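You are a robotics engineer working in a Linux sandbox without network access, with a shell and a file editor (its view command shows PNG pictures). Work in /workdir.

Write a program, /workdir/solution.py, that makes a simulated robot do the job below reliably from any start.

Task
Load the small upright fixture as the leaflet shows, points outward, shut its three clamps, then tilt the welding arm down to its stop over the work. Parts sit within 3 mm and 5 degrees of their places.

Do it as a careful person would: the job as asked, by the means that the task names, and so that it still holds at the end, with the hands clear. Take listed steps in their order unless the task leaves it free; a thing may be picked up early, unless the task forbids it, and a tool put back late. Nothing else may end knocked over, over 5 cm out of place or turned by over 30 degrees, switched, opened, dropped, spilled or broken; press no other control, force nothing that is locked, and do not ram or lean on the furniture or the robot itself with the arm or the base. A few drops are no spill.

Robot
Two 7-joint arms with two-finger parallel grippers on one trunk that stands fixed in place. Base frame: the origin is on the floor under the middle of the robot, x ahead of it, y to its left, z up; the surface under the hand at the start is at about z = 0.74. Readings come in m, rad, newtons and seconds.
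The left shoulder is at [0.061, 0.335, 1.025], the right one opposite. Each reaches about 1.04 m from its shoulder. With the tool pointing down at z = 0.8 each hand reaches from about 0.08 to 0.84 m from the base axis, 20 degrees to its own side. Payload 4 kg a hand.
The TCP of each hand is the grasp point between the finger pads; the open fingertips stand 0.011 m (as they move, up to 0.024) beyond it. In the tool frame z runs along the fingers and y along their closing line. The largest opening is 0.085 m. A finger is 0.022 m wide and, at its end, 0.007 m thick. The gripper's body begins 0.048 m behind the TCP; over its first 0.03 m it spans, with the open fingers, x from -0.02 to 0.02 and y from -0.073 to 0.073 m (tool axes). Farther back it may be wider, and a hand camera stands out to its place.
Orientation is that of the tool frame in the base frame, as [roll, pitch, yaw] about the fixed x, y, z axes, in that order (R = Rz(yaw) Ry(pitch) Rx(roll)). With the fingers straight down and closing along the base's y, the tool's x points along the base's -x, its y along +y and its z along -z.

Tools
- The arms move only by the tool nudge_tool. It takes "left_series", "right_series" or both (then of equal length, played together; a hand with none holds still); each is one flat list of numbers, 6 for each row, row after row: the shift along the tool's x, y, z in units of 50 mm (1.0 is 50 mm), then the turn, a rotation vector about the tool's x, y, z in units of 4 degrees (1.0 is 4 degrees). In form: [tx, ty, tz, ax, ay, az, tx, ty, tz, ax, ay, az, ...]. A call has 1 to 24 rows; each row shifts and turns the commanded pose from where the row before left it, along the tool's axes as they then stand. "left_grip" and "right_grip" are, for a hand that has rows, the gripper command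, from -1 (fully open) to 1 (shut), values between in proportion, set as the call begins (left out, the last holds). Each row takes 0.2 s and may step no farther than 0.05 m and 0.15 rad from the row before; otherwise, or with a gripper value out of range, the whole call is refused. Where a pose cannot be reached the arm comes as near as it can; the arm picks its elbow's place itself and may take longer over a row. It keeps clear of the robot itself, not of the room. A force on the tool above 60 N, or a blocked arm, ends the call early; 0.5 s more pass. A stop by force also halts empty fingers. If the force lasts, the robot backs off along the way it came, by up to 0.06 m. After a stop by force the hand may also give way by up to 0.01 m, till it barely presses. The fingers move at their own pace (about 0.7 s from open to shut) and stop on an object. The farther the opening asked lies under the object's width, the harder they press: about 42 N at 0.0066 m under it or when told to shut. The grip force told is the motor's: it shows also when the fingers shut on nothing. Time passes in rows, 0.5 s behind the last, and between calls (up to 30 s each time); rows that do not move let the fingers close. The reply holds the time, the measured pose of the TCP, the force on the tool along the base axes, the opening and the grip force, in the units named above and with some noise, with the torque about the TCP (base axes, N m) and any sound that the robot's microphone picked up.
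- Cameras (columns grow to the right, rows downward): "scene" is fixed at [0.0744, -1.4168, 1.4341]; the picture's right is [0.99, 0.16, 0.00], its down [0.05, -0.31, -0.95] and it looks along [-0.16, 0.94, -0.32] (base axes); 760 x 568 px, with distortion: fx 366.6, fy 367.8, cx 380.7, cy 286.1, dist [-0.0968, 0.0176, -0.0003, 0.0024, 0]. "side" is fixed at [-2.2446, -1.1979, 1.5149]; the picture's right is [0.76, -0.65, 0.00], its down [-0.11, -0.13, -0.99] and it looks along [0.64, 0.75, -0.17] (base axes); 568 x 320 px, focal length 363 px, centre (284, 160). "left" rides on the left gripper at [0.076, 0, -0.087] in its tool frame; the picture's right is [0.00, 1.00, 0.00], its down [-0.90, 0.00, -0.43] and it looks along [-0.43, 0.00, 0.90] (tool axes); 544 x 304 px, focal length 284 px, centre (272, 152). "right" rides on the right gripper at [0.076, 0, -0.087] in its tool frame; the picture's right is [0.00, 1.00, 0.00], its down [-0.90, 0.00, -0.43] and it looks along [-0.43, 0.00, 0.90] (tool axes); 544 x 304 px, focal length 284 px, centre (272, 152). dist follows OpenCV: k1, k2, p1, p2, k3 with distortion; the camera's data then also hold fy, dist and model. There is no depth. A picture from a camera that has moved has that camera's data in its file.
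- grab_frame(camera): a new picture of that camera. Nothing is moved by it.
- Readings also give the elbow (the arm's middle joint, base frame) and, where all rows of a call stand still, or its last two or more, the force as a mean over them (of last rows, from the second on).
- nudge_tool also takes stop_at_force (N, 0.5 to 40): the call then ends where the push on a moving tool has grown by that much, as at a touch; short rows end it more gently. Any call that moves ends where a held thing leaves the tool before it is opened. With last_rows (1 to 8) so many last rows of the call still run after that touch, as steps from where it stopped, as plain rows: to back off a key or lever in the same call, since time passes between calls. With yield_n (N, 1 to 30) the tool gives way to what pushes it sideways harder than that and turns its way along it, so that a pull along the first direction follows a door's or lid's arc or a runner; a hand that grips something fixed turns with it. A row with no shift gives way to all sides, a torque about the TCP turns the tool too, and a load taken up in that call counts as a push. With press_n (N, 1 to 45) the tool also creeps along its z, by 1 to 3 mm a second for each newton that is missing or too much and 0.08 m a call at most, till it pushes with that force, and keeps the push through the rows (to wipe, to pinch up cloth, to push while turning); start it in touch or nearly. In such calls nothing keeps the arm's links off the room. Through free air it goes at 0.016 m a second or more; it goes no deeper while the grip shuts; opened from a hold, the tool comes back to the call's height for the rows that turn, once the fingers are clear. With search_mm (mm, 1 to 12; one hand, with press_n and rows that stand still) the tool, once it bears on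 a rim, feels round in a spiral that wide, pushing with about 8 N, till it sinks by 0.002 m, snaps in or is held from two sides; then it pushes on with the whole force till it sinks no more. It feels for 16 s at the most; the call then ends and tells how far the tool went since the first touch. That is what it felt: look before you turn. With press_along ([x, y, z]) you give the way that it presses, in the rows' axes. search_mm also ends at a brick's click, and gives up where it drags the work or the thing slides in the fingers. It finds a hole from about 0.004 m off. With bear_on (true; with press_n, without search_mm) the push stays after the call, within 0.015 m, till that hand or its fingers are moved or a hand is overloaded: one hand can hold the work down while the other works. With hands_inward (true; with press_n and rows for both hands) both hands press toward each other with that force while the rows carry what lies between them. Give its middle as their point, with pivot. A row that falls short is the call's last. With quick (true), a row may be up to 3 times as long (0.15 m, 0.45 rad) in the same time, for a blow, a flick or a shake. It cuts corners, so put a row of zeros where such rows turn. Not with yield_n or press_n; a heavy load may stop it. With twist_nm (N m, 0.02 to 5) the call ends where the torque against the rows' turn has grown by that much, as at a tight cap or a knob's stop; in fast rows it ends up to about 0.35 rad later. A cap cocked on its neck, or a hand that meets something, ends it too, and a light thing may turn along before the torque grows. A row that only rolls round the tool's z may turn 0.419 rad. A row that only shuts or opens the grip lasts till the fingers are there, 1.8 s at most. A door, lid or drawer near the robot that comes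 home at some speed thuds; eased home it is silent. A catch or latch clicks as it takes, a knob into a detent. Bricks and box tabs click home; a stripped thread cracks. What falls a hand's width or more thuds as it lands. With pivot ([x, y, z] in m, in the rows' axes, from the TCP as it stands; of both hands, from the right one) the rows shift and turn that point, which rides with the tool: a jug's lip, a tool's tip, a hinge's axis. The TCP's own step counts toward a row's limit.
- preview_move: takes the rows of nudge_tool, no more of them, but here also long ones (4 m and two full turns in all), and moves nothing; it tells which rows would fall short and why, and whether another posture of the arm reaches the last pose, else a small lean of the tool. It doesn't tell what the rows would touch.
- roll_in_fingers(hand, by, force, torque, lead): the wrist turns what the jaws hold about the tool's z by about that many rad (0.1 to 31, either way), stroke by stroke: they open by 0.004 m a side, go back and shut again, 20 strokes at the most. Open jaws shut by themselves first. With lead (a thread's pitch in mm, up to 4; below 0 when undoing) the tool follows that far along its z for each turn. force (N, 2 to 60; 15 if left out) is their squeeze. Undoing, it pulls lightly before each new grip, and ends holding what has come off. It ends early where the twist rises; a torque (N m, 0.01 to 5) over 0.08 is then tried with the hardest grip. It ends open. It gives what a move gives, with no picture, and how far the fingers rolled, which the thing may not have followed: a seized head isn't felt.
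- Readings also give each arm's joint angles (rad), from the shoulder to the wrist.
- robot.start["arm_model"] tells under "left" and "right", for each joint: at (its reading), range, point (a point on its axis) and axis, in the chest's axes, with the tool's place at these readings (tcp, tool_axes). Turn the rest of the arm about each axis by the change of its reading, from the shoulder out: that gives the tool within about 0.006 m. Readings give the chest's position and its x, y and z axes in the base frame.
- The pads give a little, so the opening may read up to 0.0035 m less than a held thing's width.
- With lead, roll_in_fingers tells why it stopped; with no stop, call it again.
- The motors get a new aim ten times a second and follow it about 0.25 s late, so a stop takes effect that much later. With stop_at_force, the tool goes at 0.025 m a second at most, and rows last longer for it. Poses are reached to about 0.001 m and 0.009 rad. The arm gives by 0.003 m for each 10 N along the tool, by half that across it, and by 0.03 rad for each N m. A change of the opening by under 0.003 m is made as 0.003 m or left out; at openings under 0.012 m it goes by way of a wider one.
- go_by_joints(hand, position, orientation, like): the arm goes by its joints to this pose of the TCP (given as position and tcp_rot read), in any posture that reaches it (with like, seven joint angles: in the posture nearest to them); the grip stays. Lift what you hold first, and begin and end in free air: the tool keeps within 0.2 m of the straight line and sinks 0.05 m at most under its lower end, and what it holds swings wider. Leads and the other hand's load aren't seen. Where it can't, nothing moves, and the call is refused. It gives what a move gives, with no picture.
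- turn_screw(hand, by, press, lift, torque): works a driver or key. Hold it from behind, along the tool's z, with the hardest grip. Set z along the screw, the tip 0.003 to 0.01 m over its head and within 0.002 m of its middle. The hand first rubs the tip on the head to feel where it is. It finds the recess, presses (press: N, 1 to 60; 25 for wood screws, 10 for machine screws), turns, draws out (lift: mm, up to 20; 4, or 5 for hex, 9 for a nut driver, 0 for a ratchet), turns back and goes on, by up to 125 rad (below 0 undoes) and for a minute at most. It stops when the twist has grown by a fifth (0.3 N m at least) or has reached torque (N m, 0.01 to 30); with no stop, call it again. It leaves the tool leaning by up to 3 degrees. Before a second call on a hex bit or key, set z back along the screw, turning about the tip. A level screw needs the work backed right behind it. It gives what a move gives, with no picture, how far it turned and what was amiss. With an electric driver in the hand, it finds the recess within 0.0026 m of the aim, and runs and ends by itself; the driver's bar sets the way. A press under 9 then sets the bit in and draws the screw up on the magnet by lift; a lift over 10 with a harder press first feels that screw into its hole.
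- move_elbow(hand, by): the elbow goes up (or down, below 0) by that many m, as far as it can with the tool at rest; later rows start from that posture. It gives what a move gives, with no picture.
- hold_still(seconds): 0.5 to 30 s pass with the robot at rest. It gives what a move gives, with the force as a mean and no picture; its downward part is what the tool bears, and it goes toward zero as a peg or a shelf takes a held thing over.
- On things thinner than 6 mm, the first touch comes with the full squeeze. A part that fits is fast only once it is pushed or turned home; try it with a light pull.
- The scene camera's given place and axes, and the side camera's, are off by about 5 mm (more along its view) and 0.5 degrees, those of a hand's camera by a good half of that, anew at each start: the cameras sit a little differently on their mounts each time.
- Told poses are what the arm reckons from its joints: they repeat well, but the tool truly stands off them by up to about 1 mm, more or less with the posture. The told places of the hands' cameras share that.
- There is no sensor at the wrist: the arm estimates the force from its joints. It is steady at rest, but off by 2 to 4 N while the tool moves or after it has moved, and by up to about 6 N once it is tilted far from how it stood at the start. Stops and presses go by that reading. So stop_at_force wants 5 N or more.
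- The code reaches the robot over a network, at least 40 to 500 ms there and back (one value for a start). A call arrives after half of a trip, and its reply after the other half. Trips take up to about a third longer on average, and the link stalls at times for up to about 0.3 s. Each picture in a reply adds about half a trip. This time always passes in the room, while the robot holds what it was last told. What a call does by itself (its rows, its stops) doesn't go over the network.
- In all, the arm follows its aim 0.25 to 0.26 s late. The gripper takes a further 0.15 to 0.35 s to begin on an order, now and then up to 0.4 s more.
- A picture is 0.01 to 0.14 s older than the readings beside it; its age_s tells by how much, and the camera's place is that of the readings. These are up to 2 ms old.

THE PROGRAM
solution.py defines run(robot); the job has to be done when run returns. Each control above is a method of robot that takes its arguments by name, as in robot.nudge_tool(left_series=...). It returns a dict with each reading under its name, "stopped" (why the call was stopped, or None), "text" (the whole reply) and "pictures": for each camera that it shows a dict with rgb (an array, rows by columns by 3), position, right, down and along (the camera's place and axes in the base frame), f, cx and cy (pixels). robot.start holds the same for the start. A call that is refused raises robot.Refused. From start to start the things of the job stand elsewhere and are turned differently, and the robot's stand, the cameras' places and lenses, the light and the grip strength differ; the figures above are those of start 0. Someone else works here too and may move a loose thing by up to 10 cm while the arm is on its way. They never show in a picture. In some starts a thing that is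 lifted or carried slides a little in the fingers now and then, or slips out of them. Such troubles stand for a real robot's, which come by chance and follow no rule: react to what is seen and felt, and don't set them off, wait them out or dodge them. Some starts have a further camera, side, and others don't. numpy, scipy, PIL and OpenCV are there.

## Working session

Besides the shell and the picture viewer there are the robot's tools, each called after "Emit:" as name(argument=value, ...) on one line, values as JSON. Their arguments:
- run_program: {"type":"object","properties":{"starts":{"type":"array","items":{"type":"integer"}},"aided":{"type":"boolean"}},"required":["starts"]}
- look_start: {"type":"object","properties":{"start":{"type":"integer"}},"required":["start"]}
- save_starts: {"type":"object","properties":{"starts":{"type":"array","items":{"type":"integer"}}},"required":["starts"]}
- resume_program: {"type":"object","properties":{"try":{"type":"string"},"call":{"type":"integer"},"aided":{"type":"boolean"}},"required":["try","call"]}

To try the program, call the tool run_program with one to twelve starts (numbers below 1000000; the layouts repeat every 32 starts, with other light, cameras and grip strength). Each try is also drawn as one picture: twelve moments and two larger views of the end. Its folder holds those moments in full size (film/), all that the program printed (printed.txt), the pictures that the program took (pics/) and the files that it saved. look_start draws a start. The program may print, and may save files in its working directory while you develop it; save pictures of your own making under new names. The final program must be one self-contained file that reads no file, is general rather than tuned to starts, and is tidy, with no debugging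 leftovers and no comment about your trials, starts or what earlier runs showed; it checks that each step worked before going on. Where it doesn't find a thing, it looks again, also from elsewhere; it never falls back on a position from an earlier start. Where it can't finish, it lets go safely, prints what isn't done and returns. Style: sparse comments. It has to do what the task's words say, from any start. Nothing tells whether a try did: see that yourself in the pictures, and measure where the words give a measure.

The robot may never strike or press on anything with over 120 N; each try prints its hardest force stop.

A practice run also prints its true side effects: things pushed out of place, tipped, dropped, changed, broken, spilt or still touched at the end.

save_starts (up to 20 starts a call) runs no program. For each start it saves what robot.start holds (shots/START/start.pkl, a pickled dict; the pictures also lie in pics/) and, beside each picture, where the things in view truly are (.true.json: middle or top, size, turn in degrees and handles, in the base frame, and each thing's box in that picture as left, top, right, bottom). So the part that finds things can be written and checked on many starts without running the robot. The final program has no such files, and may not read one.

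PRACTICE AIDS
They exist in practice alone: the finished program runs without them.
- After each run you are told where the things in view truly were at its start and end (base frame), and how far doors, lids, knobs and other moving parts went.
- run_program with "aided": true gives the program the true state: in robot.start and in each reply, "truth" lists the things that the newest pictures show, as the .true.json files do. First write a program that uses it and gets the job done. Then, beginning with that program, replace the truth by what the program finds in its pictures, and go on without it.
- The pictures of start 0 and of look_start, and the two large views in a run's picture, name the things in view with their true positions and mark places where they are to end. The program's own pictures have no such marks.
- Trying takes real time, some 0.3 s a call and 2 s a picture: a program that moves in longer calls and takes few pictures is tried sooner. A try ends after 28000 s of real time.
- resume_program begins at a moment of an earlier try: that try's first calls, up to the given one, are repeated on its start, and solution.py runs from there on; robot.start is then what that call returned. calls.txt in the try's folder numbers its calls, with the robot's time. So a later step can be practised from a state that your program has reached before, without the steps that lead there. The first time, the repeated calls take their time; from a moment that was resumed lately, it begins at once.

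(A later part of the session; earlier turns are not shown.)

View /tmp/a.png

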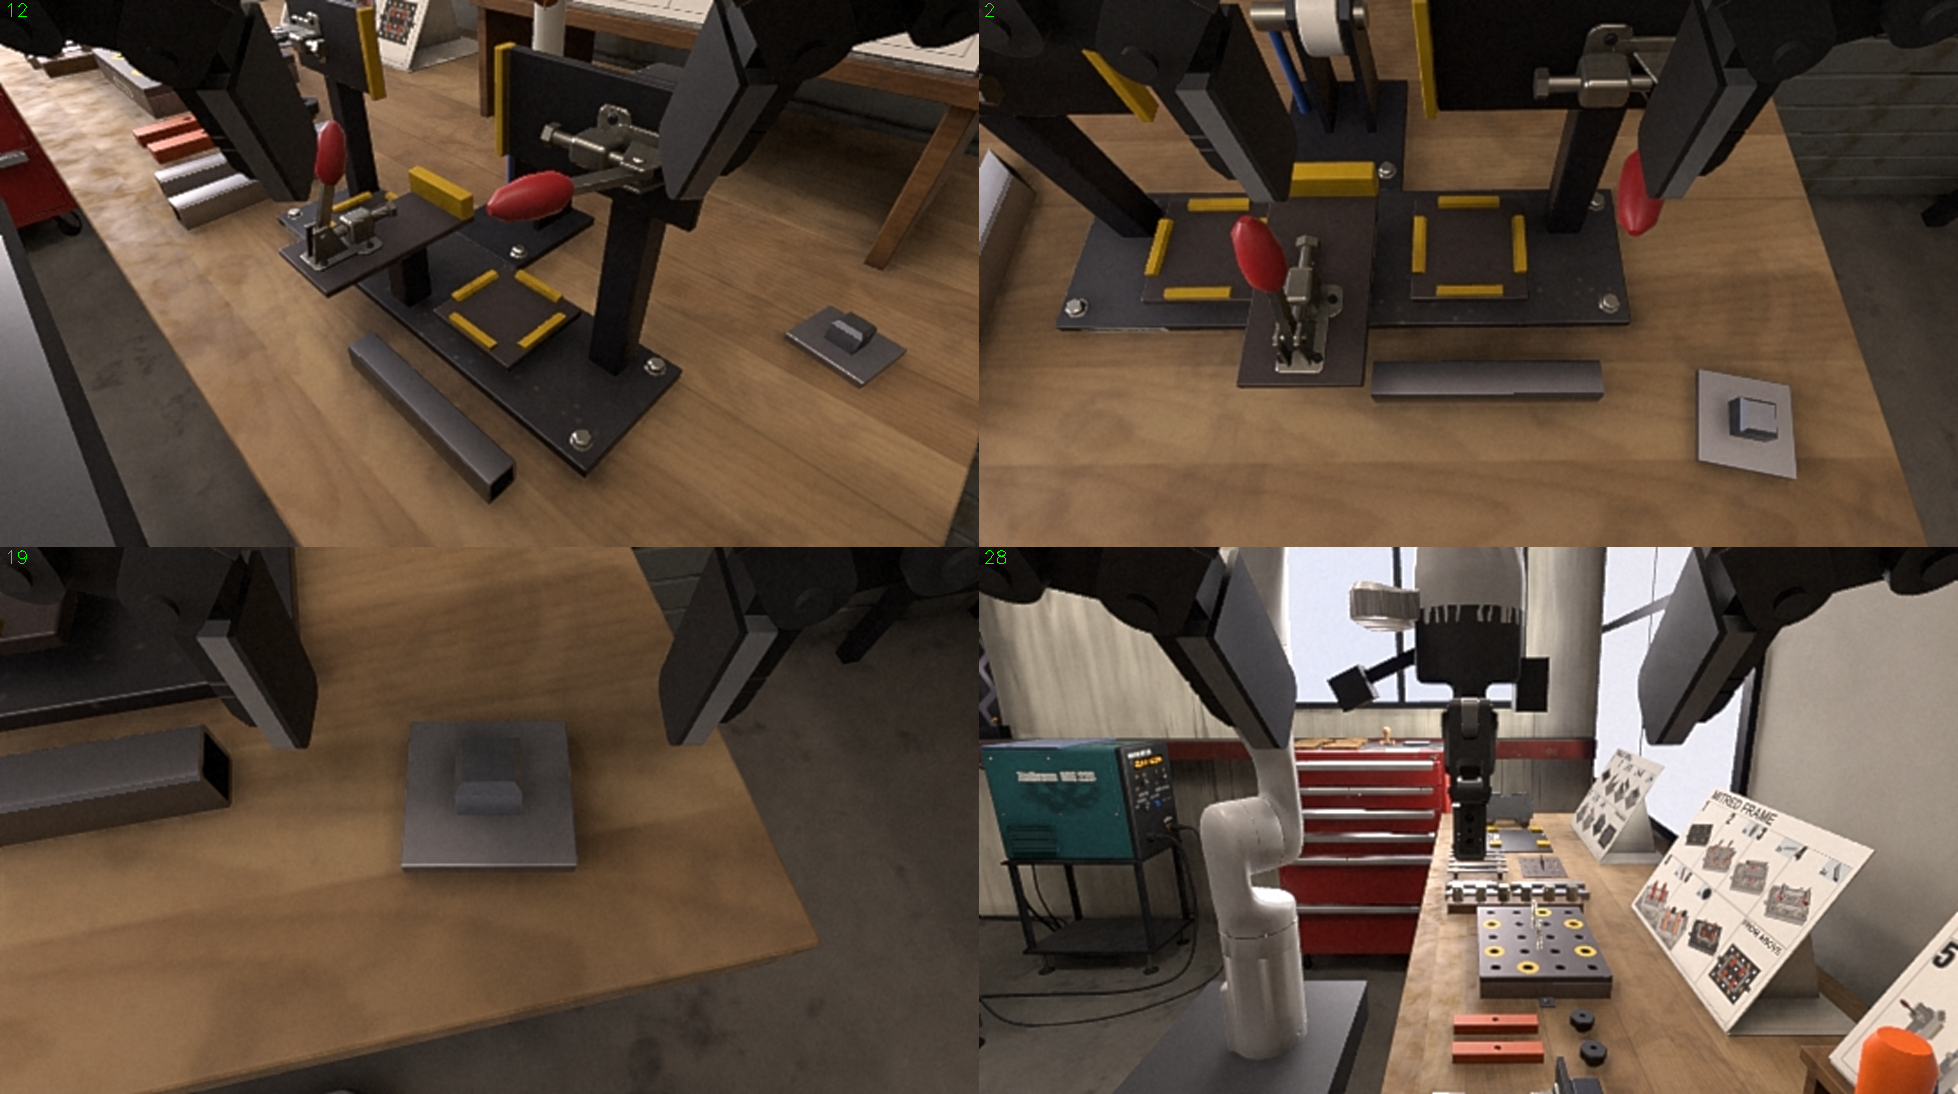

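```bash
cd /workdir; cat > dev/tri.py <<'E'
import pickle,numpy as np,cv2
np.set_printoptions(precision=1,suppress=True,linewidth=170)
S=pickle.load(open('runs/005_start0/shots.pkl','rb'))
O=np.array([0.386,-0.0947,0.74])
def ray(i,u,v,sc):
    p=S[i]['pic']; u=544-u/sc; v=304-v/sc
    d=np.c_[p['right'],p['down'],p['along']]@np.array([(u-p['cx'])/p['f'],(v-p['cy'])/p['f'],1])
    return np.array(p['position']),d/np.linalg.norm(d)
def tri(name,obs,sc=1.8):
    A=0;b=0;R=[ray(*o,sc) for o in obs]
    for o,d in R: M=np.eye(3)-np.outer(d,d);A=A+M;b=b+M@o
    x=np.linalg.solve(A,b); print(name,(x-O)*1000,'res',np.array([np.linalg.norm(np.cross(x-o,d))*1000 for o,d in R]))
if __name__=='__main__':
    for n,a,b in [('base nr',(586,470),(651,321)),('base fr',(681,370),(632,190)),('shelf nr',(329,291),(384,384)),('shelf nl',(279,250),(259,384)),('nest nr',(511,365),(548,298)),('nest nl',(436,310),(432,298)),('post fr',(625,376),(600,232)),('post fl',(590,358),(570,232)),('stop bot',(499,155),(452,116)),('wb nr',(520,268),(424,190)),('wb fr',(592,220),(428,82)),('plunger',(548,132),(562,82)),('mid plunger',(391,208),(327,243))]:
        tri(n,[(12,*a),(2,*b)])
    # gripper silhouette in view 28, on the plane through the left tool axis
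    from scipy.spatial.transform import Rotation as Rot
    L=S[28]['last']; p=np.array(L['left_position']);R=Rot.from_euler('xyz',L['left_tcp_rot']).as_matrix()
    for n,u,v,yy in [('cam outer',1327,680,-0.012),('cam bottom',1347,713,-0.012),('cam inner',1380,695,-0.012),('cam top',1362,664,-0.012),('box outer bot',1548,712,-0.015),('box outer top',1549,658,-0.015),('box inner bot',1516,712,-0.015),('vision outer bot',1351,620,-0.04),('vision outer top',1350,590,-0.04),('vision bot',1400,632,0.04),('base l',1417,680,0),('base r',1521,660,0),('tip',1468,858,-0.046),('knuckle l',1442,720,-0.065),('knuckle r',1497,720,-0.065)]:
        o,d=ray(28,u-979,v-547,1.8); o=R.T@(o-p); d=R.T@d
        print(n,(o+d*(yy-o[1])/d[1])*1000)
E
python3 dev/tri.py; python3 - <<'E'
import pickle,cv2,numpy as np
S=pickle.load(open('/workdir/runs/005_start0/shots.pkl','rb'))
def cr(i,x0,x1,y0,y1,s=3,g=0.6):
    im=S[i]['pic']['rgb'][::-1,::-1,::-1][y0:y1,x0:x1]
    return cv2.resize((255*(im/255.)**g).astype(np.uint8),None,fx=s,fy=s,interpolation=cv2.INTER_CUBIC)
cv2.imwrite('/tmp/a.png',np.hstack([cr(28,180,340,0,200),cr(29,190,350,0,200),cr(30,190,350,0,200),cr(11,130,290,40,240)]))
E
```

```text
base nr [ -40.3 -169.8    5.7] res [0.7 0.7]
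base fr [  50.9 -169.3    6.6] res [0.7 0.7]
shelf nr [-90.8 -29.8  67.2] res [1.5 1.5]
shelf nl [-91.6  24.8  66.4] res [0.6 0.6]
nest nr [ -33.  -108.1   26.5] res [2. 2.]
nest nl [-33.2 -43.5  25.4] res [1.4 1.4]
post fr [  23.6 -147.2    2.8] res [2.9 2.9]
post fl [  18.9 -126.2    7.3] res [0.9 0.9]
stop bot [  7.4 -59.4 122.3] res [0. 0.]
wb nr [ 54.9 -31.8   3. ] res [2.1 2.1]
wb fr [149.  -29.1   3.6] res [0.3 0.3]
plunger [  -3.4 -101.   151.2] res [0.1 0.1]
mid plunger [-27.6   0.6  77.8] res [1.1 1.1]
cam outer [  96.8  -12.  -101.5]
cam bottom [ 84.5 -12.  -79.9]
cam inner [ 61.7 -12.  -91.9]
cam top [  72.8  -12.  -111.8]
box outer bot [-51.5 -15.  -81.5]
box outer top [ -50.6  -15.  -116.1]
box inner bot [-30.  -15.  -81.4]
vision outer bot [  72.5  -40.  -135.8]
vision outer top [  72.3  -40.  -152.5]
vision bot [  53.8   40.  -137.1]
base l [  37.7    0.  -102. ]
base r [ -33.7    0.  -115.5]
tip [  1.7 -46.   11.8]
knuckle l [ 17.1 -65.  -78.8]
knuckle r [-14.7 -65.  -79. ]
```

View /tmp/a.png

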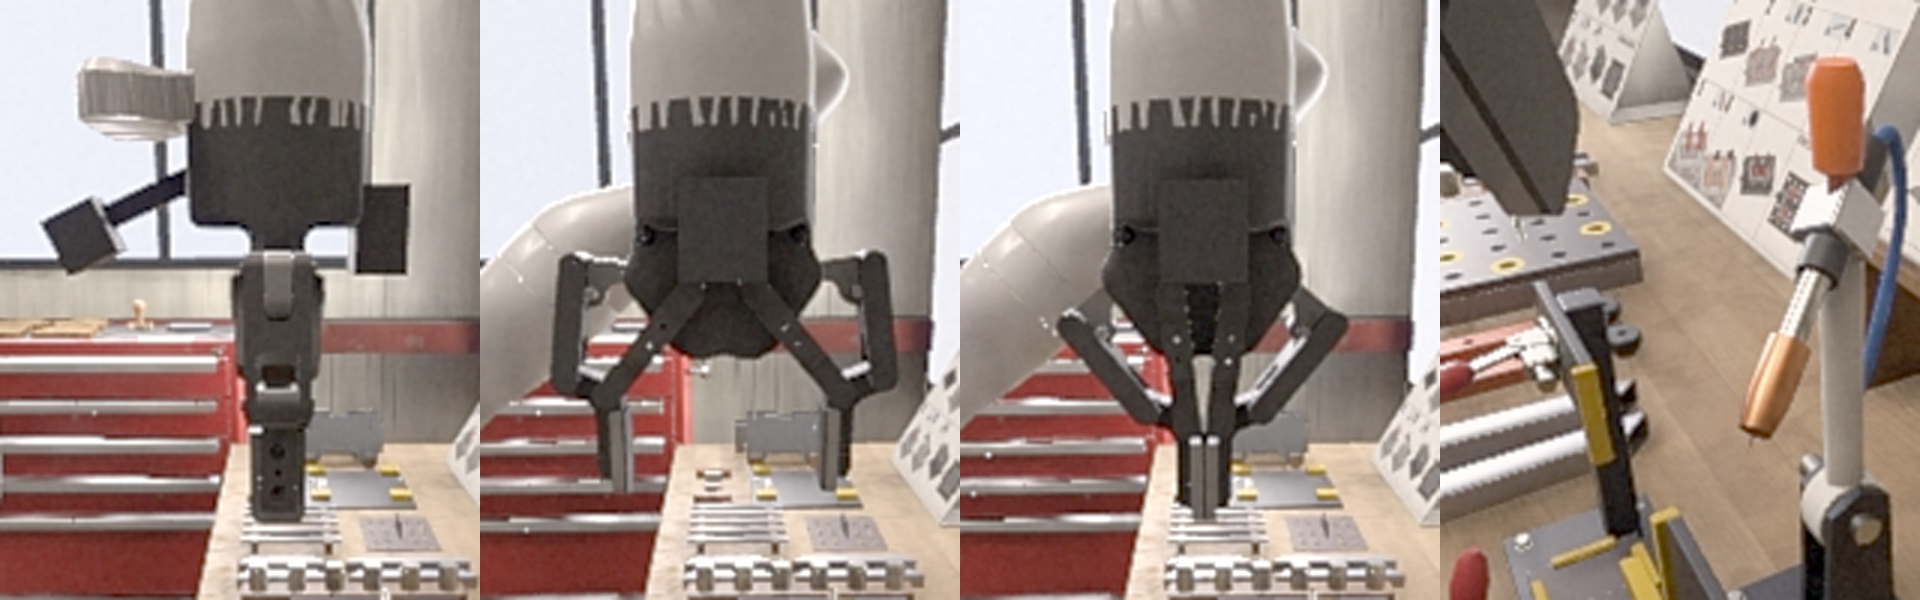

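```bash
cd /workdir; cat > dev/fit0.py <<'E'
import pickle,numpy as np,cv2,itertools
from scipy.spatial import ConvexHull
from scipy.spatial.transform import Rotation as Rot
from scipy.optimize import least_squares
np.set_printoptions(precision=2,suppress=True,linewidth=170)
def unit(v): return v/np.linalg.norm(v,axis=-1,keepdims=True)
def box(x0,x1,y0,y1,z0,z1): return np.array(list(itertools.product((x0,x1),(y0,y1),(z0,z1))),float)
def topo(V):
    eq=ConvexHull(V).equations; P=[]
    for e in eq:
        if not any(np.allclose(e,p,atol=1e-5) for p in P): P.append(e)
    P=np.array(P); on=np.abs(V@P[:,:3].T+P[:,3])<1e-5
    E=[(i,j,*np.flatnonzero(on[i]&on[j])) for i in range(len(V)) for j in range(i) if (on[i]&on[j]).sum()==2]
    return P,E
def blocked(X,C,P,eps=0.7):
    d=C-X; L=np.linalg.norm(d,axis=1); d=d/L[:,None]
    a=X@P[:,:3].T+P[:,3]+0.02; b=d@P[:,:3].T
    with np.errstate(all='ignore'): t=-a/b
    lo=np.where(b<0,t,-1e9).max(1); hi=np.where(b>0,t,1e9).min(1)
    return (np.maximum(lo,eps)<np.minimum(hi,L))
def feat(rgb):
    r,g,b=np.moveaxis(rgb.astype(np.float32),2,0)
    return np.dstack([(r+g+b)/3,(r-b)*0.8,(g-(r+b)/2)])
def proj(cam,X):
    C,R,f=cam; d=(X-C)@R
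    return d[...,:2]/d[...,2:]*f+[271.5,151.5]
FM=np.zeros((304,544),np.uint8)
for poly in ([(0,0),(165,0),(170,30),(182,70),(180,100),(168,118),(146,116),(120,95),(95,55),(60,45),(0,40)],[(544,0),(385,0),(378,35),(368,70),(368,100),(375,116),(400,116),(425,95),(450,55),(490,50),(544,45)]):
    cv2.fillPoly(FM,[np.array([(543-u,303-v) for u,v in poly])],1)
FM=cv2.dilate(FM,np.ones((9,9)))
def samples(cam,solids,seg=8,only=None):
    T=[topo(V) for _,V in solids]; out=[]
    for k,((name,V),(P,E)) in enumerate(zip(solids,T)):
        if name.startswith('_') or (only and not name.startswith(only)): continue
        front=P[:,:3]@cam[0]+P[:,3]>0
        for i,j,a,b in E:
            if not(front[a] or front[b]): continue
            if min(((V[[i,j]]-cam[0])@cam[1])[:,2])<30: continue
            L=np.linalg.norm(np.diff(proj(cam,V[[i,j]]),axis=0))
            if L<5: continue
            n=max(1,int(L/seg))
            for t in (np.arange(n)+.5)/n: out.append((k,i,j,t,front[a]!=front[b]))
    out=np.array(out)
    X,D=pts(solids,out); uv=proj(cam,X)
    ok=(uv[:,0]>5)&(uv[:,0]<538)&(uv[:,1]>5)&(uv[:,1]<298)
    ok[ok]&=FM[uv[ok,1].astype(int),uv[ok,0].astype(int)]==0
    for P,_ in T: ok&=~blocked(X,cam[0],P)
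    return out[ok]
def pts(solids,s):
    off=np.cumsum([0]+[len(V) for _,V in solids]); A=np.vstack([V for _,V in solids])
    k=off[s[:,0].astype(int)]; a=A[k+s[:,1].astype(int)]; b=A[k+s[:,2].astype(int)]
    return a+(b-a)*s[:,3:4],unit(b-a)
def measure(F,cam,X,D,rng,sig):
    uv=proj(cam,X); t=unit(proj(cam,X+D*.1)-uv); n=t[:,::-1]*[1,-1]
    s=np.arange(-rng-1,rng+1.01,.25); k=np.array([-2.4,-1.2,0,1.2,2.4])
    G=(uv[:,None,None]+s[None,:,None,None]*n[:,None,None]+k[None,None,:,None]*t[:,None,None]).astype(np.float32)
    I=cv2.remap(F,G[...,0].reshape(len(X),-1),G[...,1].reshape(len(X),-1),cv2.INTER_CUBIC,borderMode=cv2.BORDER_REPLICATE).reshape(len(X),len(s),len(k),-1).mean(2)
    g=np.linalg.norm(I[:,4:]-I[:,:-4],axis=2); s=s[2:-2]
    pk=(g[:,1:-1]>=g[:,:-2])&(g[:,1:-1]>g[:,2:])
    sc=np.where(pk,g[:,1:-1]*np.exp(-.5*(s[1:-1]/sig)**2),0); i=sc.argmax(1)+1; r=np.arange(len(X))
    a,b,c=g[r,i-1],g[r,i],g[r,i+1]; off=s[i]+.25*.5*(a-c)/np.minimum(a-2*b+c,-1e-6)
    w=np.clip((b-2.5)/12,0,1)*(sc.max(1)>0)
    return uv+np.clip(off,-rng-1,rng+1)[:,None]*n,n,w
def draw(rgb,cam,solids,sc=3,g=0.7,col=(0,255,0)):
    im=cv2.resize((255*(rgb[...,::-1]/255.)**g).astype(np.uint8),None,fx=sc,fy=sc,interpolation=cv2.INTER_CUBIC)
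    s=samples(cam,[(n.strip('_'),V) for n,V in solids],seg=2.5); X,_=pts(solids,s)
    for u,v in (proj(cam,X)+.5)*sc-.5: cv2.circle(im,(int(round(u)),int(round(v))),1,col,-1)
    return im[::-1,::-1].copy()
O=np.array([386,-94.7,740])
def camof(p,c,e=np.zeros(6)):
    R=Rot.from_matrix(np.c_[p['right'],p['down'],p['along']]).as_matrix(); C=np.array(p['position'])*1000-O
    return C+R@c[:3]+e[:3],Rot.from_rotvec(np.radians(e[3:])).as_matrix()@R@Rot.from_rotvec(np.radians(c[3:6])).as_matrix(),p['f']*(1+c[6]/100)
def bundle(S,idx,model,P0,free,cal,sched,prior={},per=None,only=None,freecal=True,fixper=False):
    P=dict(P0); F={i:feat(S[i]['pic']['rgb']) for i in idx}; per=per if per is not None else {}
    for i in idx: per.setdefault(i,np.zeros(6))
    for rng,sig in sched:
        sol=model(P); obs=[]
        for i in idx:
            cam=camof(S[i]['pic'],cal[S[i]['hand']],per[i]); s=samples(cam,sol,only=only)
            if not len(s): continue
            X,D=pts(sol,s); obs.append((i,s,*measure(F[i],cam,X,D,rng,sig)))
        def res_view(sol,o,c,e):
            i,s,m,n,w=o; return ((proj(camof(S[i]['pic'],c,e),pts(sol,s)[0])-m)*n).sum(1)
        nf=len(free); N=nf+14+6*len(obs)
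        for it in range(4):
            H=np.zeros((N,N)); b=np.zeros(N); sol=model(P); sols=[model({**P,k:P[k]+.01}) for k in free]; allr=[]
            for vi,o in enumerate(obs):
                h=S[o[0]]['hand']; c=cal[h]; e=per[o[0]]; r=res_view(sol,o,c,e); J=np.zeros((len(r),N))
                for k in range(nf): J[:,k]=(res_view(sols[k],o,c,e)-r)/.01
                for k in range(7): J[:,nf+7*(h=='left')+k]=(res_view(sol,o,c+np.eye(7)[k]*.01,e)-r)/.01
                for k in range(6): J[:,nf+14+6*vi+k]=(res_view(sol,o,c,e+np.eye(6)[k]*.01)-r)/.01
                w=o[4]/(1+(r/(sig*.4))**2); H+=J.T@(J*w[:,None]); b+=J.T@(w*r); allr.append(r[o[4]>.5])
            x=np.r_[[P[k]-P0[k] for k in free],cal['right'],cal['left'],np.concatenate([per[o[0]] for o in obs])]
            sg=np.r_[[prior.get(k,5) for k in free],[3,3,3,.3,.3,.3,1]*2,[.25,.25,.25,.04,.04,.04]*len(obs)]
            if not freecal: sg[nf:nf+14]=1e-5; x[nf:nf+14]=0
            if fixper: sg[nf+14:]=1e-5; x[nf+14:]=0
            H+=np.diag(1/sg**2); b+=x/sg**2; d=-np.linalg.solve(H,b)
            for k in range(nf): P[free[k]]+=d[k]
            cal['right']=cal['right']+d[nf:nf+7]; cal['left']=cal['left']+d[nf+7:nf+14]
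            for vi,o in enumerate(obs): per[o[0]]=per[o[0]]+d[nf+14+6*vi:][:6]
        r=np.concatenate(allr); print(rng,sig,len(r),'mad',round(np.median(np.abs(r)),3),cal['right'],cal['left'])
    sd=np.sqrt(np.diag(np.linalg.inv(H)))
    print({k:(round(float(P[k]),2),round(float(sd[j]),1)) for j,k in enumerate(free)})
    return P,per
E
cat > dev/fixfit.py <<'E'
import sys; sys.path.insert(0,'dev')
from fit0 import *
S=pickle.load(open('runs/005_start0/shots.pkl','rb'))
P0=dict(ox=0,oy=0,oz=0,yaw=0,bx0=-38,bx1=52,by=170,bz=7,ny=75,nw=33,nz0=21,nz=26,gi=26,go=30,gl=16,gz=30,sx0=-89,sx1=20,sy=27,sz0=63,sz=68,tx0=11,tx1=19,ty=26,tz=84,
 px0=15,px1=23,py0=58,py1=165,pz0=124,pz1=176,kx0=7,kx1=20,ky0=57,ky1=62,kz0=124,kz1=176,qx0=22,qx1=46,qy0=125,qy1=148,qz=172,wx0=55,wx1=151,wy0=-28,wy1=44,wz=5)
def model(P):
    g=type('P',(),P); s=[('base',box(g.bx0,g.bx1,-g.by,g.by,g.oz*0,g.bz)),('shelf',box(g.sx0,g.sx1,-g.sy,g.sy,g.sz0,g.sz)),('ystop',box(g.tx0,g.tx1,-g.ty,g.ty,g.sz,g.tz)),('wbase',box(g.wx0,g.wx1,g.wy0,g.wy1,0,g.wz)),
      ('_mid',box(-88,-22,-16,16,g.sz,92)),('_midl',box(-76,-48,-10,10,g.sz,150)),('_sp',box(-11,11,-11,11,7,63)),('_w',box(105,145,-12,30,5,330))]
    for m in(1,-1):
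        M=[1,m,1]; c=np.array([0,g.ny,0])
        s+=[('nest',(box(-g.nw,g.nw,-g.nw,g.nw,g.nz0,g.nz)+c)*M),('plate',box(g.px0,g.px1,g.py0,g.py1,g.pz0,g.pz1)*M),('yk',box(g.kx0,g.kx1,g.ky0,g.ky1,g.kz0,g.kz1)*M),('post',box(g.qx0,g.qx1,g.qy0,g.qy1,g.bz,g.qz)*M),
            ('_cl',box(-9,15,98,160,136,168)*M),('_lv',box(-70,0,118,152,141,163)*M)]
        for k in range(4): s.append(('ybar',(box(g.gi,g.go,-g.gl,g.gl,g.nz,g.gz)@Rot.from_euler('z',90*k,degrees=True).as_matrix().round().T+c)*M))
    R=Rot.from_euler('z',g.yaw,degrees=True).as_matrix()
    return [(n,V@R.T+[g.ox,g.oy,g.oz]) for n,V in s]
if __name__=='__main__':
    cal={'right':np.zeros(7),'left':np.zeros(7)}
    idx=[0,1,2,3,4,5,6,7,8,12,13,14,15,16,17,18,21,23,24,25,26,27]
    P,per=bundle(S,idx,model,P0,['ox','oy','yaw'],cal,[(6,4),(4,3)])
    P,per=bundle(S,idx,model,P,[k for k in P0 if k!='oz'],cal,[(5,3),(4,2.5),(3,2),(2,1.2),(2,1)],per=per)
    pickle.dump((P,cal,per),open('dev/fix.pkl','wb'))
    cv2.imwrite('/tmp/a.png',np.vstack([draw(S[i]['pic']['rgb'],camof(S[i]['pic'],cal[S[i]['hand']],per[i]),model(P))[:750,300:1500] for i in(1,12)]))
E
time python3 dev/fixfit.py
```

```text
6 4 5705 mad 1.516 [-1.11 -1.13  1.51 -0.27  0.22  0.   -0.31] [-0.65 -1.6  -3.29 -0.06  0.06 -0.1   1.24]
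4 3 5611 mad 1.243 [-0.83 -1.45  2.5  -0.34  0.19  0.09 -0.69] [-1.29 -1.84 -2.08 -0.01  0.19 -0.13  0.42]
{'ox': (-2.03, 0.1), 'oy': (-0.38, 0.1), 'yaw': (0.31, 0.1)}
5 3 5832 mad 0.592 [-0.99 -1.21  1.44 -0.3   0.2   0.43 -0.98] [-1.67 -1.54 -4.95  0.08  0.11 -0.09  0.98]
4 2.5 6105 mad 0.343 [-0.59  0.47 -0.67 -0.09  0.15  0.56 -0.6 ] [-1.67 -1.03 -3.68  0.08  0.04 -0.05  0.34]
3 2 6174 mad 0.282 [-0.48  1.27 -2.09  0.01  0.14  0.57 -0.24] [-1.58 -0.96 -3.02  0.09  0.02 -0.08  0.15]
2 1.2 6139 mad 0.248 [-0.55  1.3  -2.31 -0.    0.15  0.55 -0.17] [-1.39 -0.93 -2.77  0.09 -0.02 -0.1   0.13]
2 1 6108 mad 0.238 [-0.62  1.31 -2.38 -0.01  0.16  0.54 -0.16] [-1.42 -0.88 -2.64  0.09 -0.02 -0.1   0.12]
{'ox': (-2.27, 0.1), 'oy': (-0.6, 0.1), 'yaw': (0.06, 0.0), 'bx0': (-39.64, 0.1), 'bx1': (54.89, 0.2), 'by': (169.75, 0.2), 'bz': (6.36, 0.2), 'ny': (75.16, 0.1), 'nw': (32.17, 0.1), 'nz0': (28.02, 0.3), 'nz': (29.37, 0.2), 'gi': (25.98, 0.1), 'go': (32.13, 0.1), 'gl': (18.0, 0.1), 'gz': (32.69, 0.2), 'sx0': (-90.13, 0.1), 'sx1': (20.0, 5.0), 'sy': (27.82, 0.1), 'sz0': (67.62, 0.3), 'sz': (68.35, 0.3), 'tx0': (8.34, 0.2), 'tx1': (18.25, 0.2), 'ty': (27.85, 0.2), 'tz': (84.15, 0.3), 'px0': (13.6, 0.1), 'px1': (19.01, 0.1), 'py0': (57.23, 0.2), 'py1': (167.38, 0.2), 'pz0': (124.32, 0.3), 'pz1': (178.11, 0.3), 'kx0': (9.05, 0.1), 'kx1': (18.97, 0.2), 'ky0': (57.23, 0.1), 'ky1': (62.28, 0.1), 'kz0': (124.11, 0.4), 'kz1': (178.36, 0.3), 'qx0': (20.08, 0.1), 'qx1': (40.59, 0.1), 'qy0': (124.93, 0.1), 'qy1': (144.88, 0.2), 'qz': (177.96, 0.3), 'wx0': (56.8, 0.3), 'wx1': (156.68, 0.5), 'wy0': (-30.44, 0.2), 'wy1': (48.27, 0.4), 'wz': (3.19, 0.4)}
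real	0m10.873s
user	0m16.168s
sys	0m0.181s
```

View /tmp/a.png

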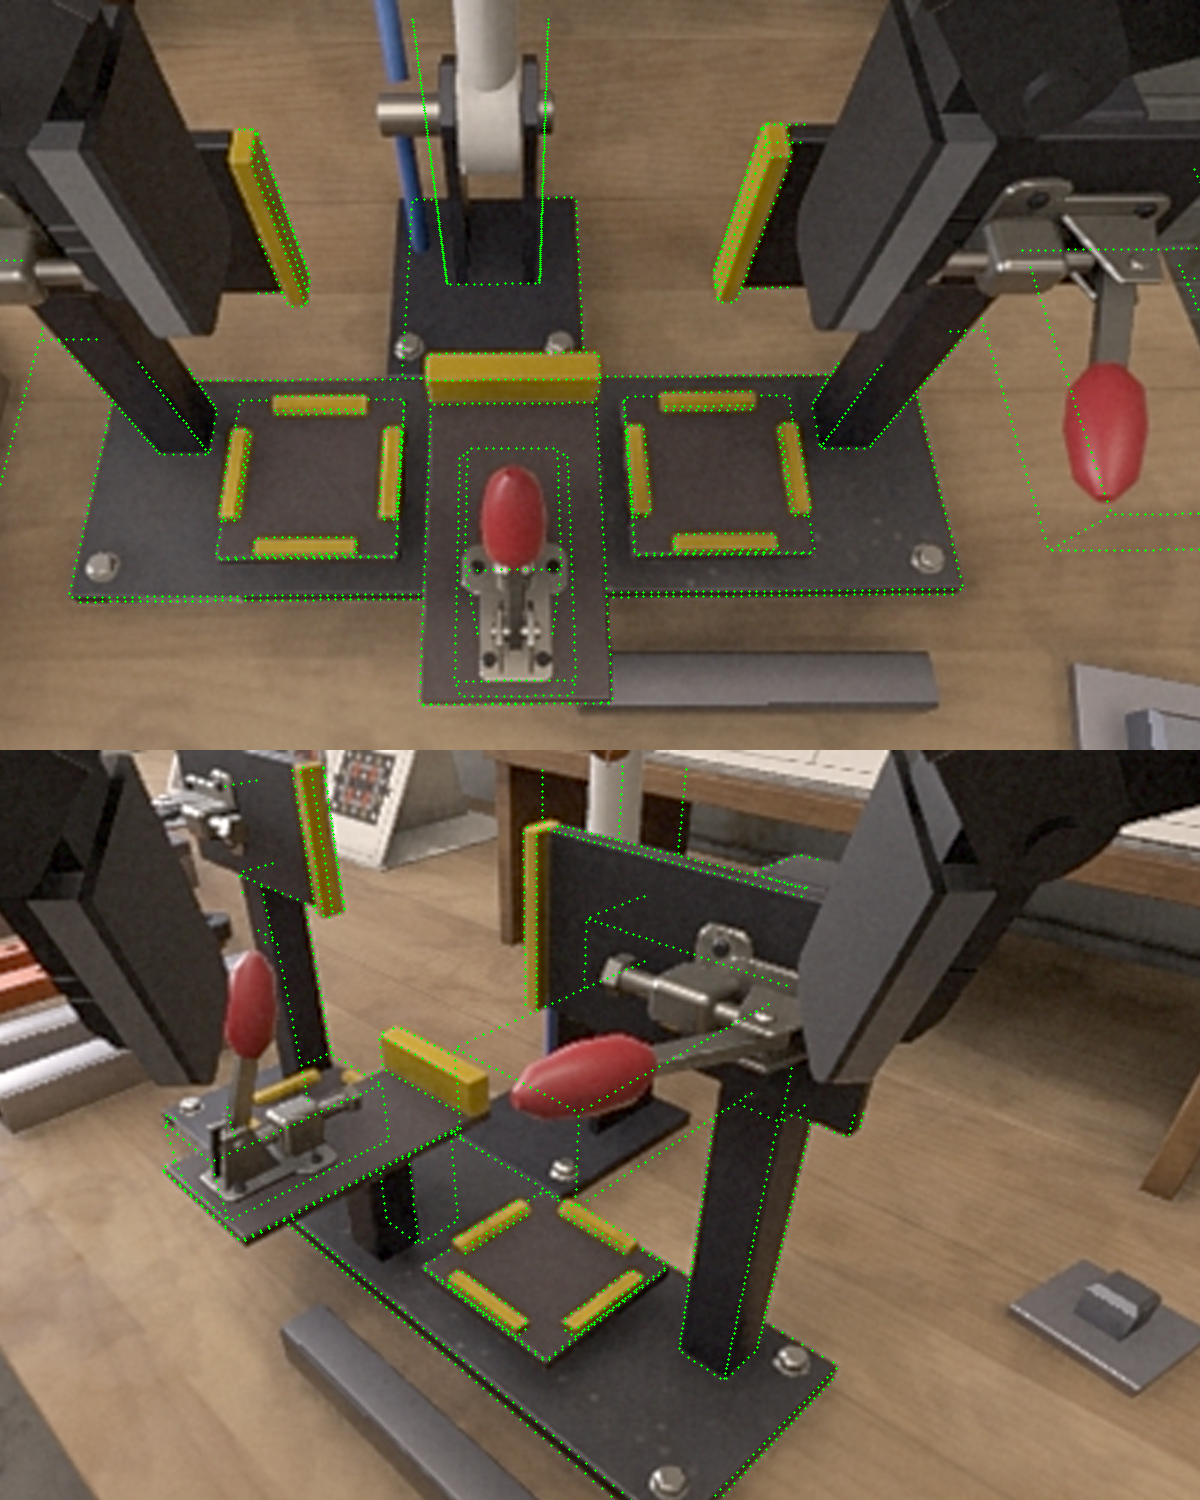

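```bash
cd /workdir; cat > dev/partfit.py <<'E'
import sys; sys.path.insert(0,'dev')
from fit0 import *
import fixfit
S=fixfit.S
P,cal,per=pickle.load(open('dev/fix.pkl','rb'))
P.update(fw=25,ft=4,sw=10,sh=15,tw=8,fh=22,f1x=-98,f1y=-224.3,f1a=-101,f2x=150,f2y=-229.3,f2a=168,u1x=-12,u1y=227.7,u1a=2,u2x=-5,u2y=284.7,u2a=-2,uw=12.5,uc=0.8,ul=92.5,us=67.5,cx=-76,cy=-84.3,ca=-90,cw=10,cl=62,cc=.7,bz0=0)
P['nz0']=25;P['sz0']=64;P['wy1']=52; P['wz']=6
def place(V,x,y,a,z=0): return V@Rot.from_euler('z',a,degrees=True).as_matrix().T+[x,y,z]
def sq(w,z): return [(a*w,b*w,z) for a in(-1,1) for b in(-1,1)]
def model(P):
    g=type('P',(),P); s=fixfit.model(P)
    for x,y,a in((g.f1x,g.f1y,g.f1a),(g.f2x,g.f2y,g.f2a)):
        s+=[('foot',place(box(-g.fw,g.fw,-g.fw,g.fw,0,g.ft),x,y,a,g.oz)),('spig',place(np.array(sq(g.sw,g.ft)+sq(g.sw,g.sh)+sq(g.tw,g.fh)),x,y,a,g.oz))]
    for x,y,a in((g.u1x,g.u1y,g.u1a),(g.u2x,g.u2y,g.u2a)):
        w=g.uw;s.append(('up',place(np.array([(e,m*w,z) for m in(-1,1) for z in(12.5-w,12.5+w) for e in(-g.ul,g.ul if m>0 else g.us)]),x,y,a,g.oz)))
    s.append(('cross',place(box(-g.cl,g.cl,-g.cw,g.cw,10-g.cw,10+g.cw),g.cx,g.cy,g.ca,g.oz)))
    return s
idx=[0,1,2,3,4,5,6,7,8,12,13,14,15,16,17,18,19,20,21,22,23,24,25,26,27]
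P,per=bundle(S,idx,model,P,[k for k in P if k not in('uc','cc','bz0','nz0','sz0','sx1','fh')],cal,[(4,2.5),(3,2),(2,1.2),(2,1),(2,1)],per=per)
pickle.dump((P,cal,per),open('dev/fix2.pkl','wb'))
d=lambda i,sc:draw(S[i]['pic']['rgb'],camof(S[i]['pic'],cal[S[i]['hand']],per[i]),model(P),sc)
cv2.imwrite('/tmp/a.png',np.hstack([d(19,5)[420:960,1050:1700],d(23,4)[0:540,650:1450]]))
for i in idx: print(i,per[i],end='; ')
E
python3 dev/partfit.py
```

```text
4 2.5 9178 mad 0.319 [-0.52  1.39 -3.01 -0.08  0.17  0.61 -0.36] [-1.31 -0.25 -2.29  0.08  0.   -0.11 -0.25]
3 2 9029 mad 0.294 [-0.49  1.33 -3.25 -0.09  0.17  0.62 -0.3 ] [-1.2  -0.19 -2.08  0.08 -0.02 -0.11 -0.34]
2 1.2 8860 mad 0.256 [-0.57  1.4  -3.38 -0.08  0.17  0.59 -0.26] [-1.17 -0.25 -2.39  0.07 -0.04 -0.11 -0.23]
2 1 8761 mad 0.245 [-0.6   1.45 -3.45 -0.07  0.16  0.57 -0.24] [-1.18 -0.33 -2.51  0.06 -0.04 -0.11 -0.18]
2 1 8711 mad 0.241 [-0.61  1.47 -3.44 -0.07  0.16  0.57 -0.25] [-1.19 -0.36 -2.51  0.05 -0.04 -0.12 -0.18]
{'ox': (-2.13, 0.1), 'oy': (-0.63, 0.1), 'oz': (0.72, 0.4), 'yaw': (0.05, 0.0), 'bx0': (-39.71, 0.1), 'bx1': (54.94, 0.1), 'by': (169.85, 0.1), 'bz': (6.67, 0.1), 'ny': (75.2, 0.1), 'nw': (31.51, 0.1), 'nz': (29.56, 0.2), 'gi': (26.22, 0.1), 'go': (32.17, 0.1), 'gl': (18.02, 0.1), 'gz': (33.06, 0.1), 'sx0': (-89.61, 0.1), 'sy': (27.49, 0.1), 'sz': (68.81, 0.2), 'tx0': (8.36, 0.2), 'tx1': (18.32, 0.2), 'ty': (27.88, 0.2), 'tz': (84.37, 0.3), 'px0': (13.62, 0.1), 'px1': (19.03, 0.1), 'py0': (57.39, 0.2), 'py1': (167.65, 0.2), 'pz0': (124.55, 0.2), 'pz1': (178.39, 0.2), 'kx0': (8.96, 0.1), 'kx1': (18.92, 0.2), 'ky0': (57.32, 0.1), 'ky1': (62.35, 0.1), 'kz0': (124.55, 0.3), 'kz1': (178.78, 0.2), 'qx0': (19.92, 0.1), 'qx1': (40.71, 0.1), 'qy0': (125.22, 0.1), 'qy1': (145.05, 0.1), 'qz': (178.28, 0.2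), 'wx0': (55.97, 0.3), 'wx1': (155.26, 0.4), 'wy0': (-30.08, 0.2), 'wy1': (54.79, 0.2), 'wz': (5.91, 0.2), 'fw': (24.74, 0.1), 'ft': (5.19, 0.2), 'sw': (9.15, 0.1), 'sh': (18.72, 0.3), 'tw': (7.06, 0.1), 'f1x': (-98.63, 0.2), 'f1y': (-224.89, 0.2), 'f1a': (-101.4, 0.2), 'f2x': (148.19, 0.3), 'f2y': (-230.24, 0.3), 'f2a': (167.83, 0.6), 'u1x': (-13.15, 0.3), 'u1y': (228.48, 0.2), 'u1a': (1.56, 0.1), 'u2x': (-7.01, 0.3), 'u2y': (284.62, 0.2), 'u2a': (-2.28, 0.1), 'uw': (10.97, 0.0), 'ul': (92.51, 0.2), 'us': (71.17, 0.5), 'cx': (-76.87, 0.1), 'cy': (-84.92, 0.2), 'ca': (-90.44, 0.1), 'cw': (9.11, 0.0), 'cl': (62.24, 0.2)}
0 [ 0.08  0.04  0.06  0.01 -0.01 -0.  ]; 1 [ 0.08 -0.02  0.2   0.01 -0.01 -0.01]; 2 [ 0.13 -0.21 -0.08 -0.02 -0.01 -0.02]; 3 [ 0.05  0.06  0.14  0.01 -0.02 -0.  ]; 4 [ 0.25  0.15 -0.02  0.03 -0.04  0.03]; 5 [ 0.21  0.02  0.09  0.01 -0.03 -0.01]; 6 [ 0.09 -0.1  -0.04 -0.01 -0.01 -0.02]; 7 [-0.06 -0.06 -0.13 -0.01 -0.01 -0.01]; 8 [ 0.15  0.01 -0.03 -0.   -0.03 -0.  ]; 12 [-0.04  0.07  0.05 -0.   -0.01  0.01]; 13 [-0.1  -0.11  0.01  0.    0.01  0.01]; 14 [-0.13 -0.03  0.06 -0.    0.01 -0.01]; 15 [ 0.01  0.2  -0.08  0.03  0.01  0.01]; 16 [-0.01  0.16 -0.19  0.04  0.01 -0.  ]; 17 [ 0.08 -0.02 -0.05  0.01  0.   -0.02]; 18 [-0.18  0.01 -0.21 -0.01  0.03  0.01]; 19 [-0.05  0.07  0.06  0.01  0.   -0.01]; 20 [-0.05  0.05  0.01  0.    0.01  0.  ]; 21 [-0.07  0.02 -0.01  0.    0.02  0.  ]; 22 [-0.21 -0.09 -0.02 -0.01  0.01 -0.  ]; 23 [-0.13  0.11 -0.03  0.01  0.01  0.  ]; 24 [ 0.03  0.04  0.02 -0.01  0.    0.01]; 25 [ 0.06 -0.09  0.03 -0.01  0.    0.01]; 26 [-0.18 -0.22  0.13 -0.02  0.01 -0.02]; 27 [ 0.03 -0.04  0.04 -0.01 -0.01  0.  ]; 
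```

View /tmp/a.png

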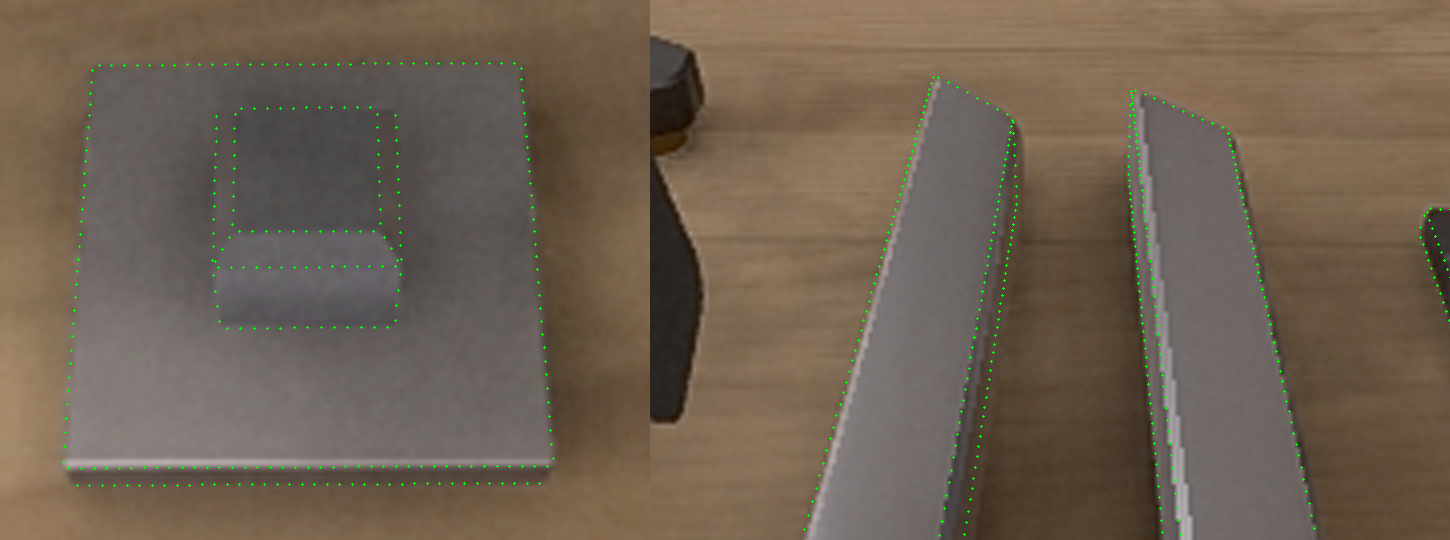

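```bash
cd /workdir; cat > dev/fingfit.py <<'E'
import sys; sys.path.insert(0,'dev')
from fit0 import *
import fit0, fixfit
S=fixfit.S
P,cal,per=pickle.load(open('dev/fix2.pkl','rb'))
# nominal mount from told poses
M=[]
for s in S:
    h=s['hand'];p=s['pic'];R=Rot.from_euler('xyz',s['last'][h+'_tcp_rot']).as_matrix();t=np.array(s['last'][h+'_position'])
    M.append(np.r_[R.T@(p['position']-t)*1000,np.degrees(Rot.from_matrix(R.T@np.c_[p['right'],p['down'],p['along']]).as_euler('xyz'))])
M=np.array(M);np.set_printoptions(precision=3)
for sl in(slice(0,21),slice(21,28)): print(M[sl].mean(0),M[sl].std(0))
C0=M[:28].mean(0)[:3];R0=Rot.from_euler('xyz',M[:28].mean(0)[3:],degrees=True).as_matrix();print(R0)
FMold=fit0.FM.copy(); fit0.FM[:]=0
for h,idx in(('right',[0,1,2,4,6,7,13,17,18,19]),('left',[21,22,23,24,26])):
    c=cal[h];cam=(C0+R0@c[:3],R0@Rot.from_rotvec(np.radians(c[3:6])).as_matrix(),283.5*(1+c[6]/100))
    def model(v): return [('p',box(v[0]-11,v[0]+11,v[1]+m*v[2],v[1]+m*v[3],v[4],v[5])) for m in(-1,1)]+[('_f',box(v[0]-10.5,v[0]+10.5,v[1]+m*(v[3]+.2),v[1]+m*56,-30,v[5]-3)) for m in(-1,1)]
    v=np.array([0,0,42.6,49.5,-26.5,11.])
    for rng,sig in[(6,4),(4,3),(3,1.5),(2,1)]:
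        s=samples(cam,model(v)); X,D=pts(model(v),s); ob=[measure(feat(S[i]['pic']['rgb']),cam,X,D,rng,sig) for i in idx]
        f=lambda v:np.concatenate([((proj(cam,pts(model(v),s)[0])-m)*n).sum(1)*w**.5 for m,n,w in ob])
        r=least_squares(f,v,loss='cauchy',f_scale=sig*.4);v=r.x
    print(h,v,np.median(np.abs(r.fun)))
    if h=='right': a=draw(S[19]['pic']['rgb'],cam,model(v)[:2],3,.5)[:400]
fit0.FM[:]=FMold
# red grips: ellipsoid fit through silhouettes
o=np.array([P['ox'],P['oy'],P['oz']])
sph=unit(np.random.RandomState(0).randn(1500,3))
for name,c0,d0 in(('mid',[-58,0,128],[.3,0,1]),('left',[-48,131,152],[-1,-.3,0]),('right',[-48,-131,152],[-1,.3,0])):
    obs=[]
    for i in [0,1,2,3,4,5,6,7,8,12,13,14,15,16,17,21,24,25]:
        p=S[i]['pic'];cam=camof(p,cal[S[i]['hand']],per[i]);hsv=cv2.cvtColor(p['rgb'],cv2.COLOR_RGB2HSV)
        m=(((hsv[...,0]<5)|(hsv[...,0]>168))&(hsv[...,1]>110)).astype(np.uint8);n,lab=cv2.connectedComponents(m);u,v=proj(cam,np.array(c0)+o).astype(int)
        if not(0<=u<544 and 0<=v<304) or not lab[v,u]: continue
        q=np.argwhere(lab==lab[v,u])[:,::-1]
        if FMold[q[:,1],q[:,0]].any() or q.min()<1 or q[:,0].max()>542: continue
        dirs=np.c_[np.cos(np.arange(16)*np.pi/8),np.sin(np.arange(16)*np.pi/8)];obs.append((cam,(q@dirs.T).max(0)+.3))
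    def f(v):
        d=unit(v[3:6]);X=sph*v[6]+np.outer(sph@d,d)*(v[7]-v[6])+v[:3]+o
        return np.r_[np.concatenate([(proj(cam,X)@dirs.T).max(0)-e for cam,e in obs]),np.linalg.norm(v[3:6])-1]
    r=least_squares(f,np.r_[c0,unit(np.array(d0,float)),8,18],loss='cauchy');print(name,len(obs),r.x,np.median(np.abs(r.fun)))
def wm(P): return [('a',box(117,133,0,16,95,250)+o),('b',box(110,140,-7,23,240,272)+o),('c',box(113,137,-4,20,272,325)+o),('d',box(108,142,-8,24,0,100)+o),('e',box(50,110,-45,0,160,250)+o),('f',box(120,175,20,55,0,290)+o)]
S3=[]
import json
for f in('016','005'):
    p=json.load(open(f'runs/003_start0/pics/{f}_right.json'));p['rgb']=cv2.imread(f'runs/003_start0/pics/{f}_right.png')[...,::-1];S3.append(p)
d=lambda p,h,e=np.zeros(6):draw(p['rgb'],camof(p,cal[h],e),wm(P),2)
p0=pickle.load(open('shots/0/start.pkl','rb'))['pictures']
cv2.imwrite('/tmp/a.png',np.vstack([a,np.hstack([d(S[11]['pic'],'right')[:,250:650],d(S[0]['pic'],'right')[:,350:750],d(p0['left'],'left')[:,688:1088],d(S[25]['pic'],'left')[:,100:532]])]))
E
python3 dev/fingfit.py
```

```text
[ 76.885  -0.104 -86.62  -25.384   0.001  90.023] [0.318 0.461 0.199 0.054 0.091 0.039]
[ 76.639   0.239 -86.235 -25.481  -0.075  89.959] [0.412 0.254 0.223 0.125 0.065 0.037]
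[[-0.    -0.903 -0.429]
 [ 1.     0.    -0.   ]
 [ 0.    -0.429  0.903]]
right [  8.405  -0.32   38.898  43.434 -31.682   2.251] 0.06951677470155725
left [  8.317  -0.713  38.811  43.336 -31.392   2.673] 0.09439832375444374
mid 13 [-56.603   0.231 128.016   0.318  -0.036   0.947   8.303  17.555] 0.5607029035586777
left 10 [-45.47  132.148 151.378  -0.954  -0.3     0.004   8.351  17.447] 0.60074465371315
right 10 [ -45.405 -131.465  152.065   -0.954    0.3     -0.027    8.299   17.304] 0.6442152714776341
```

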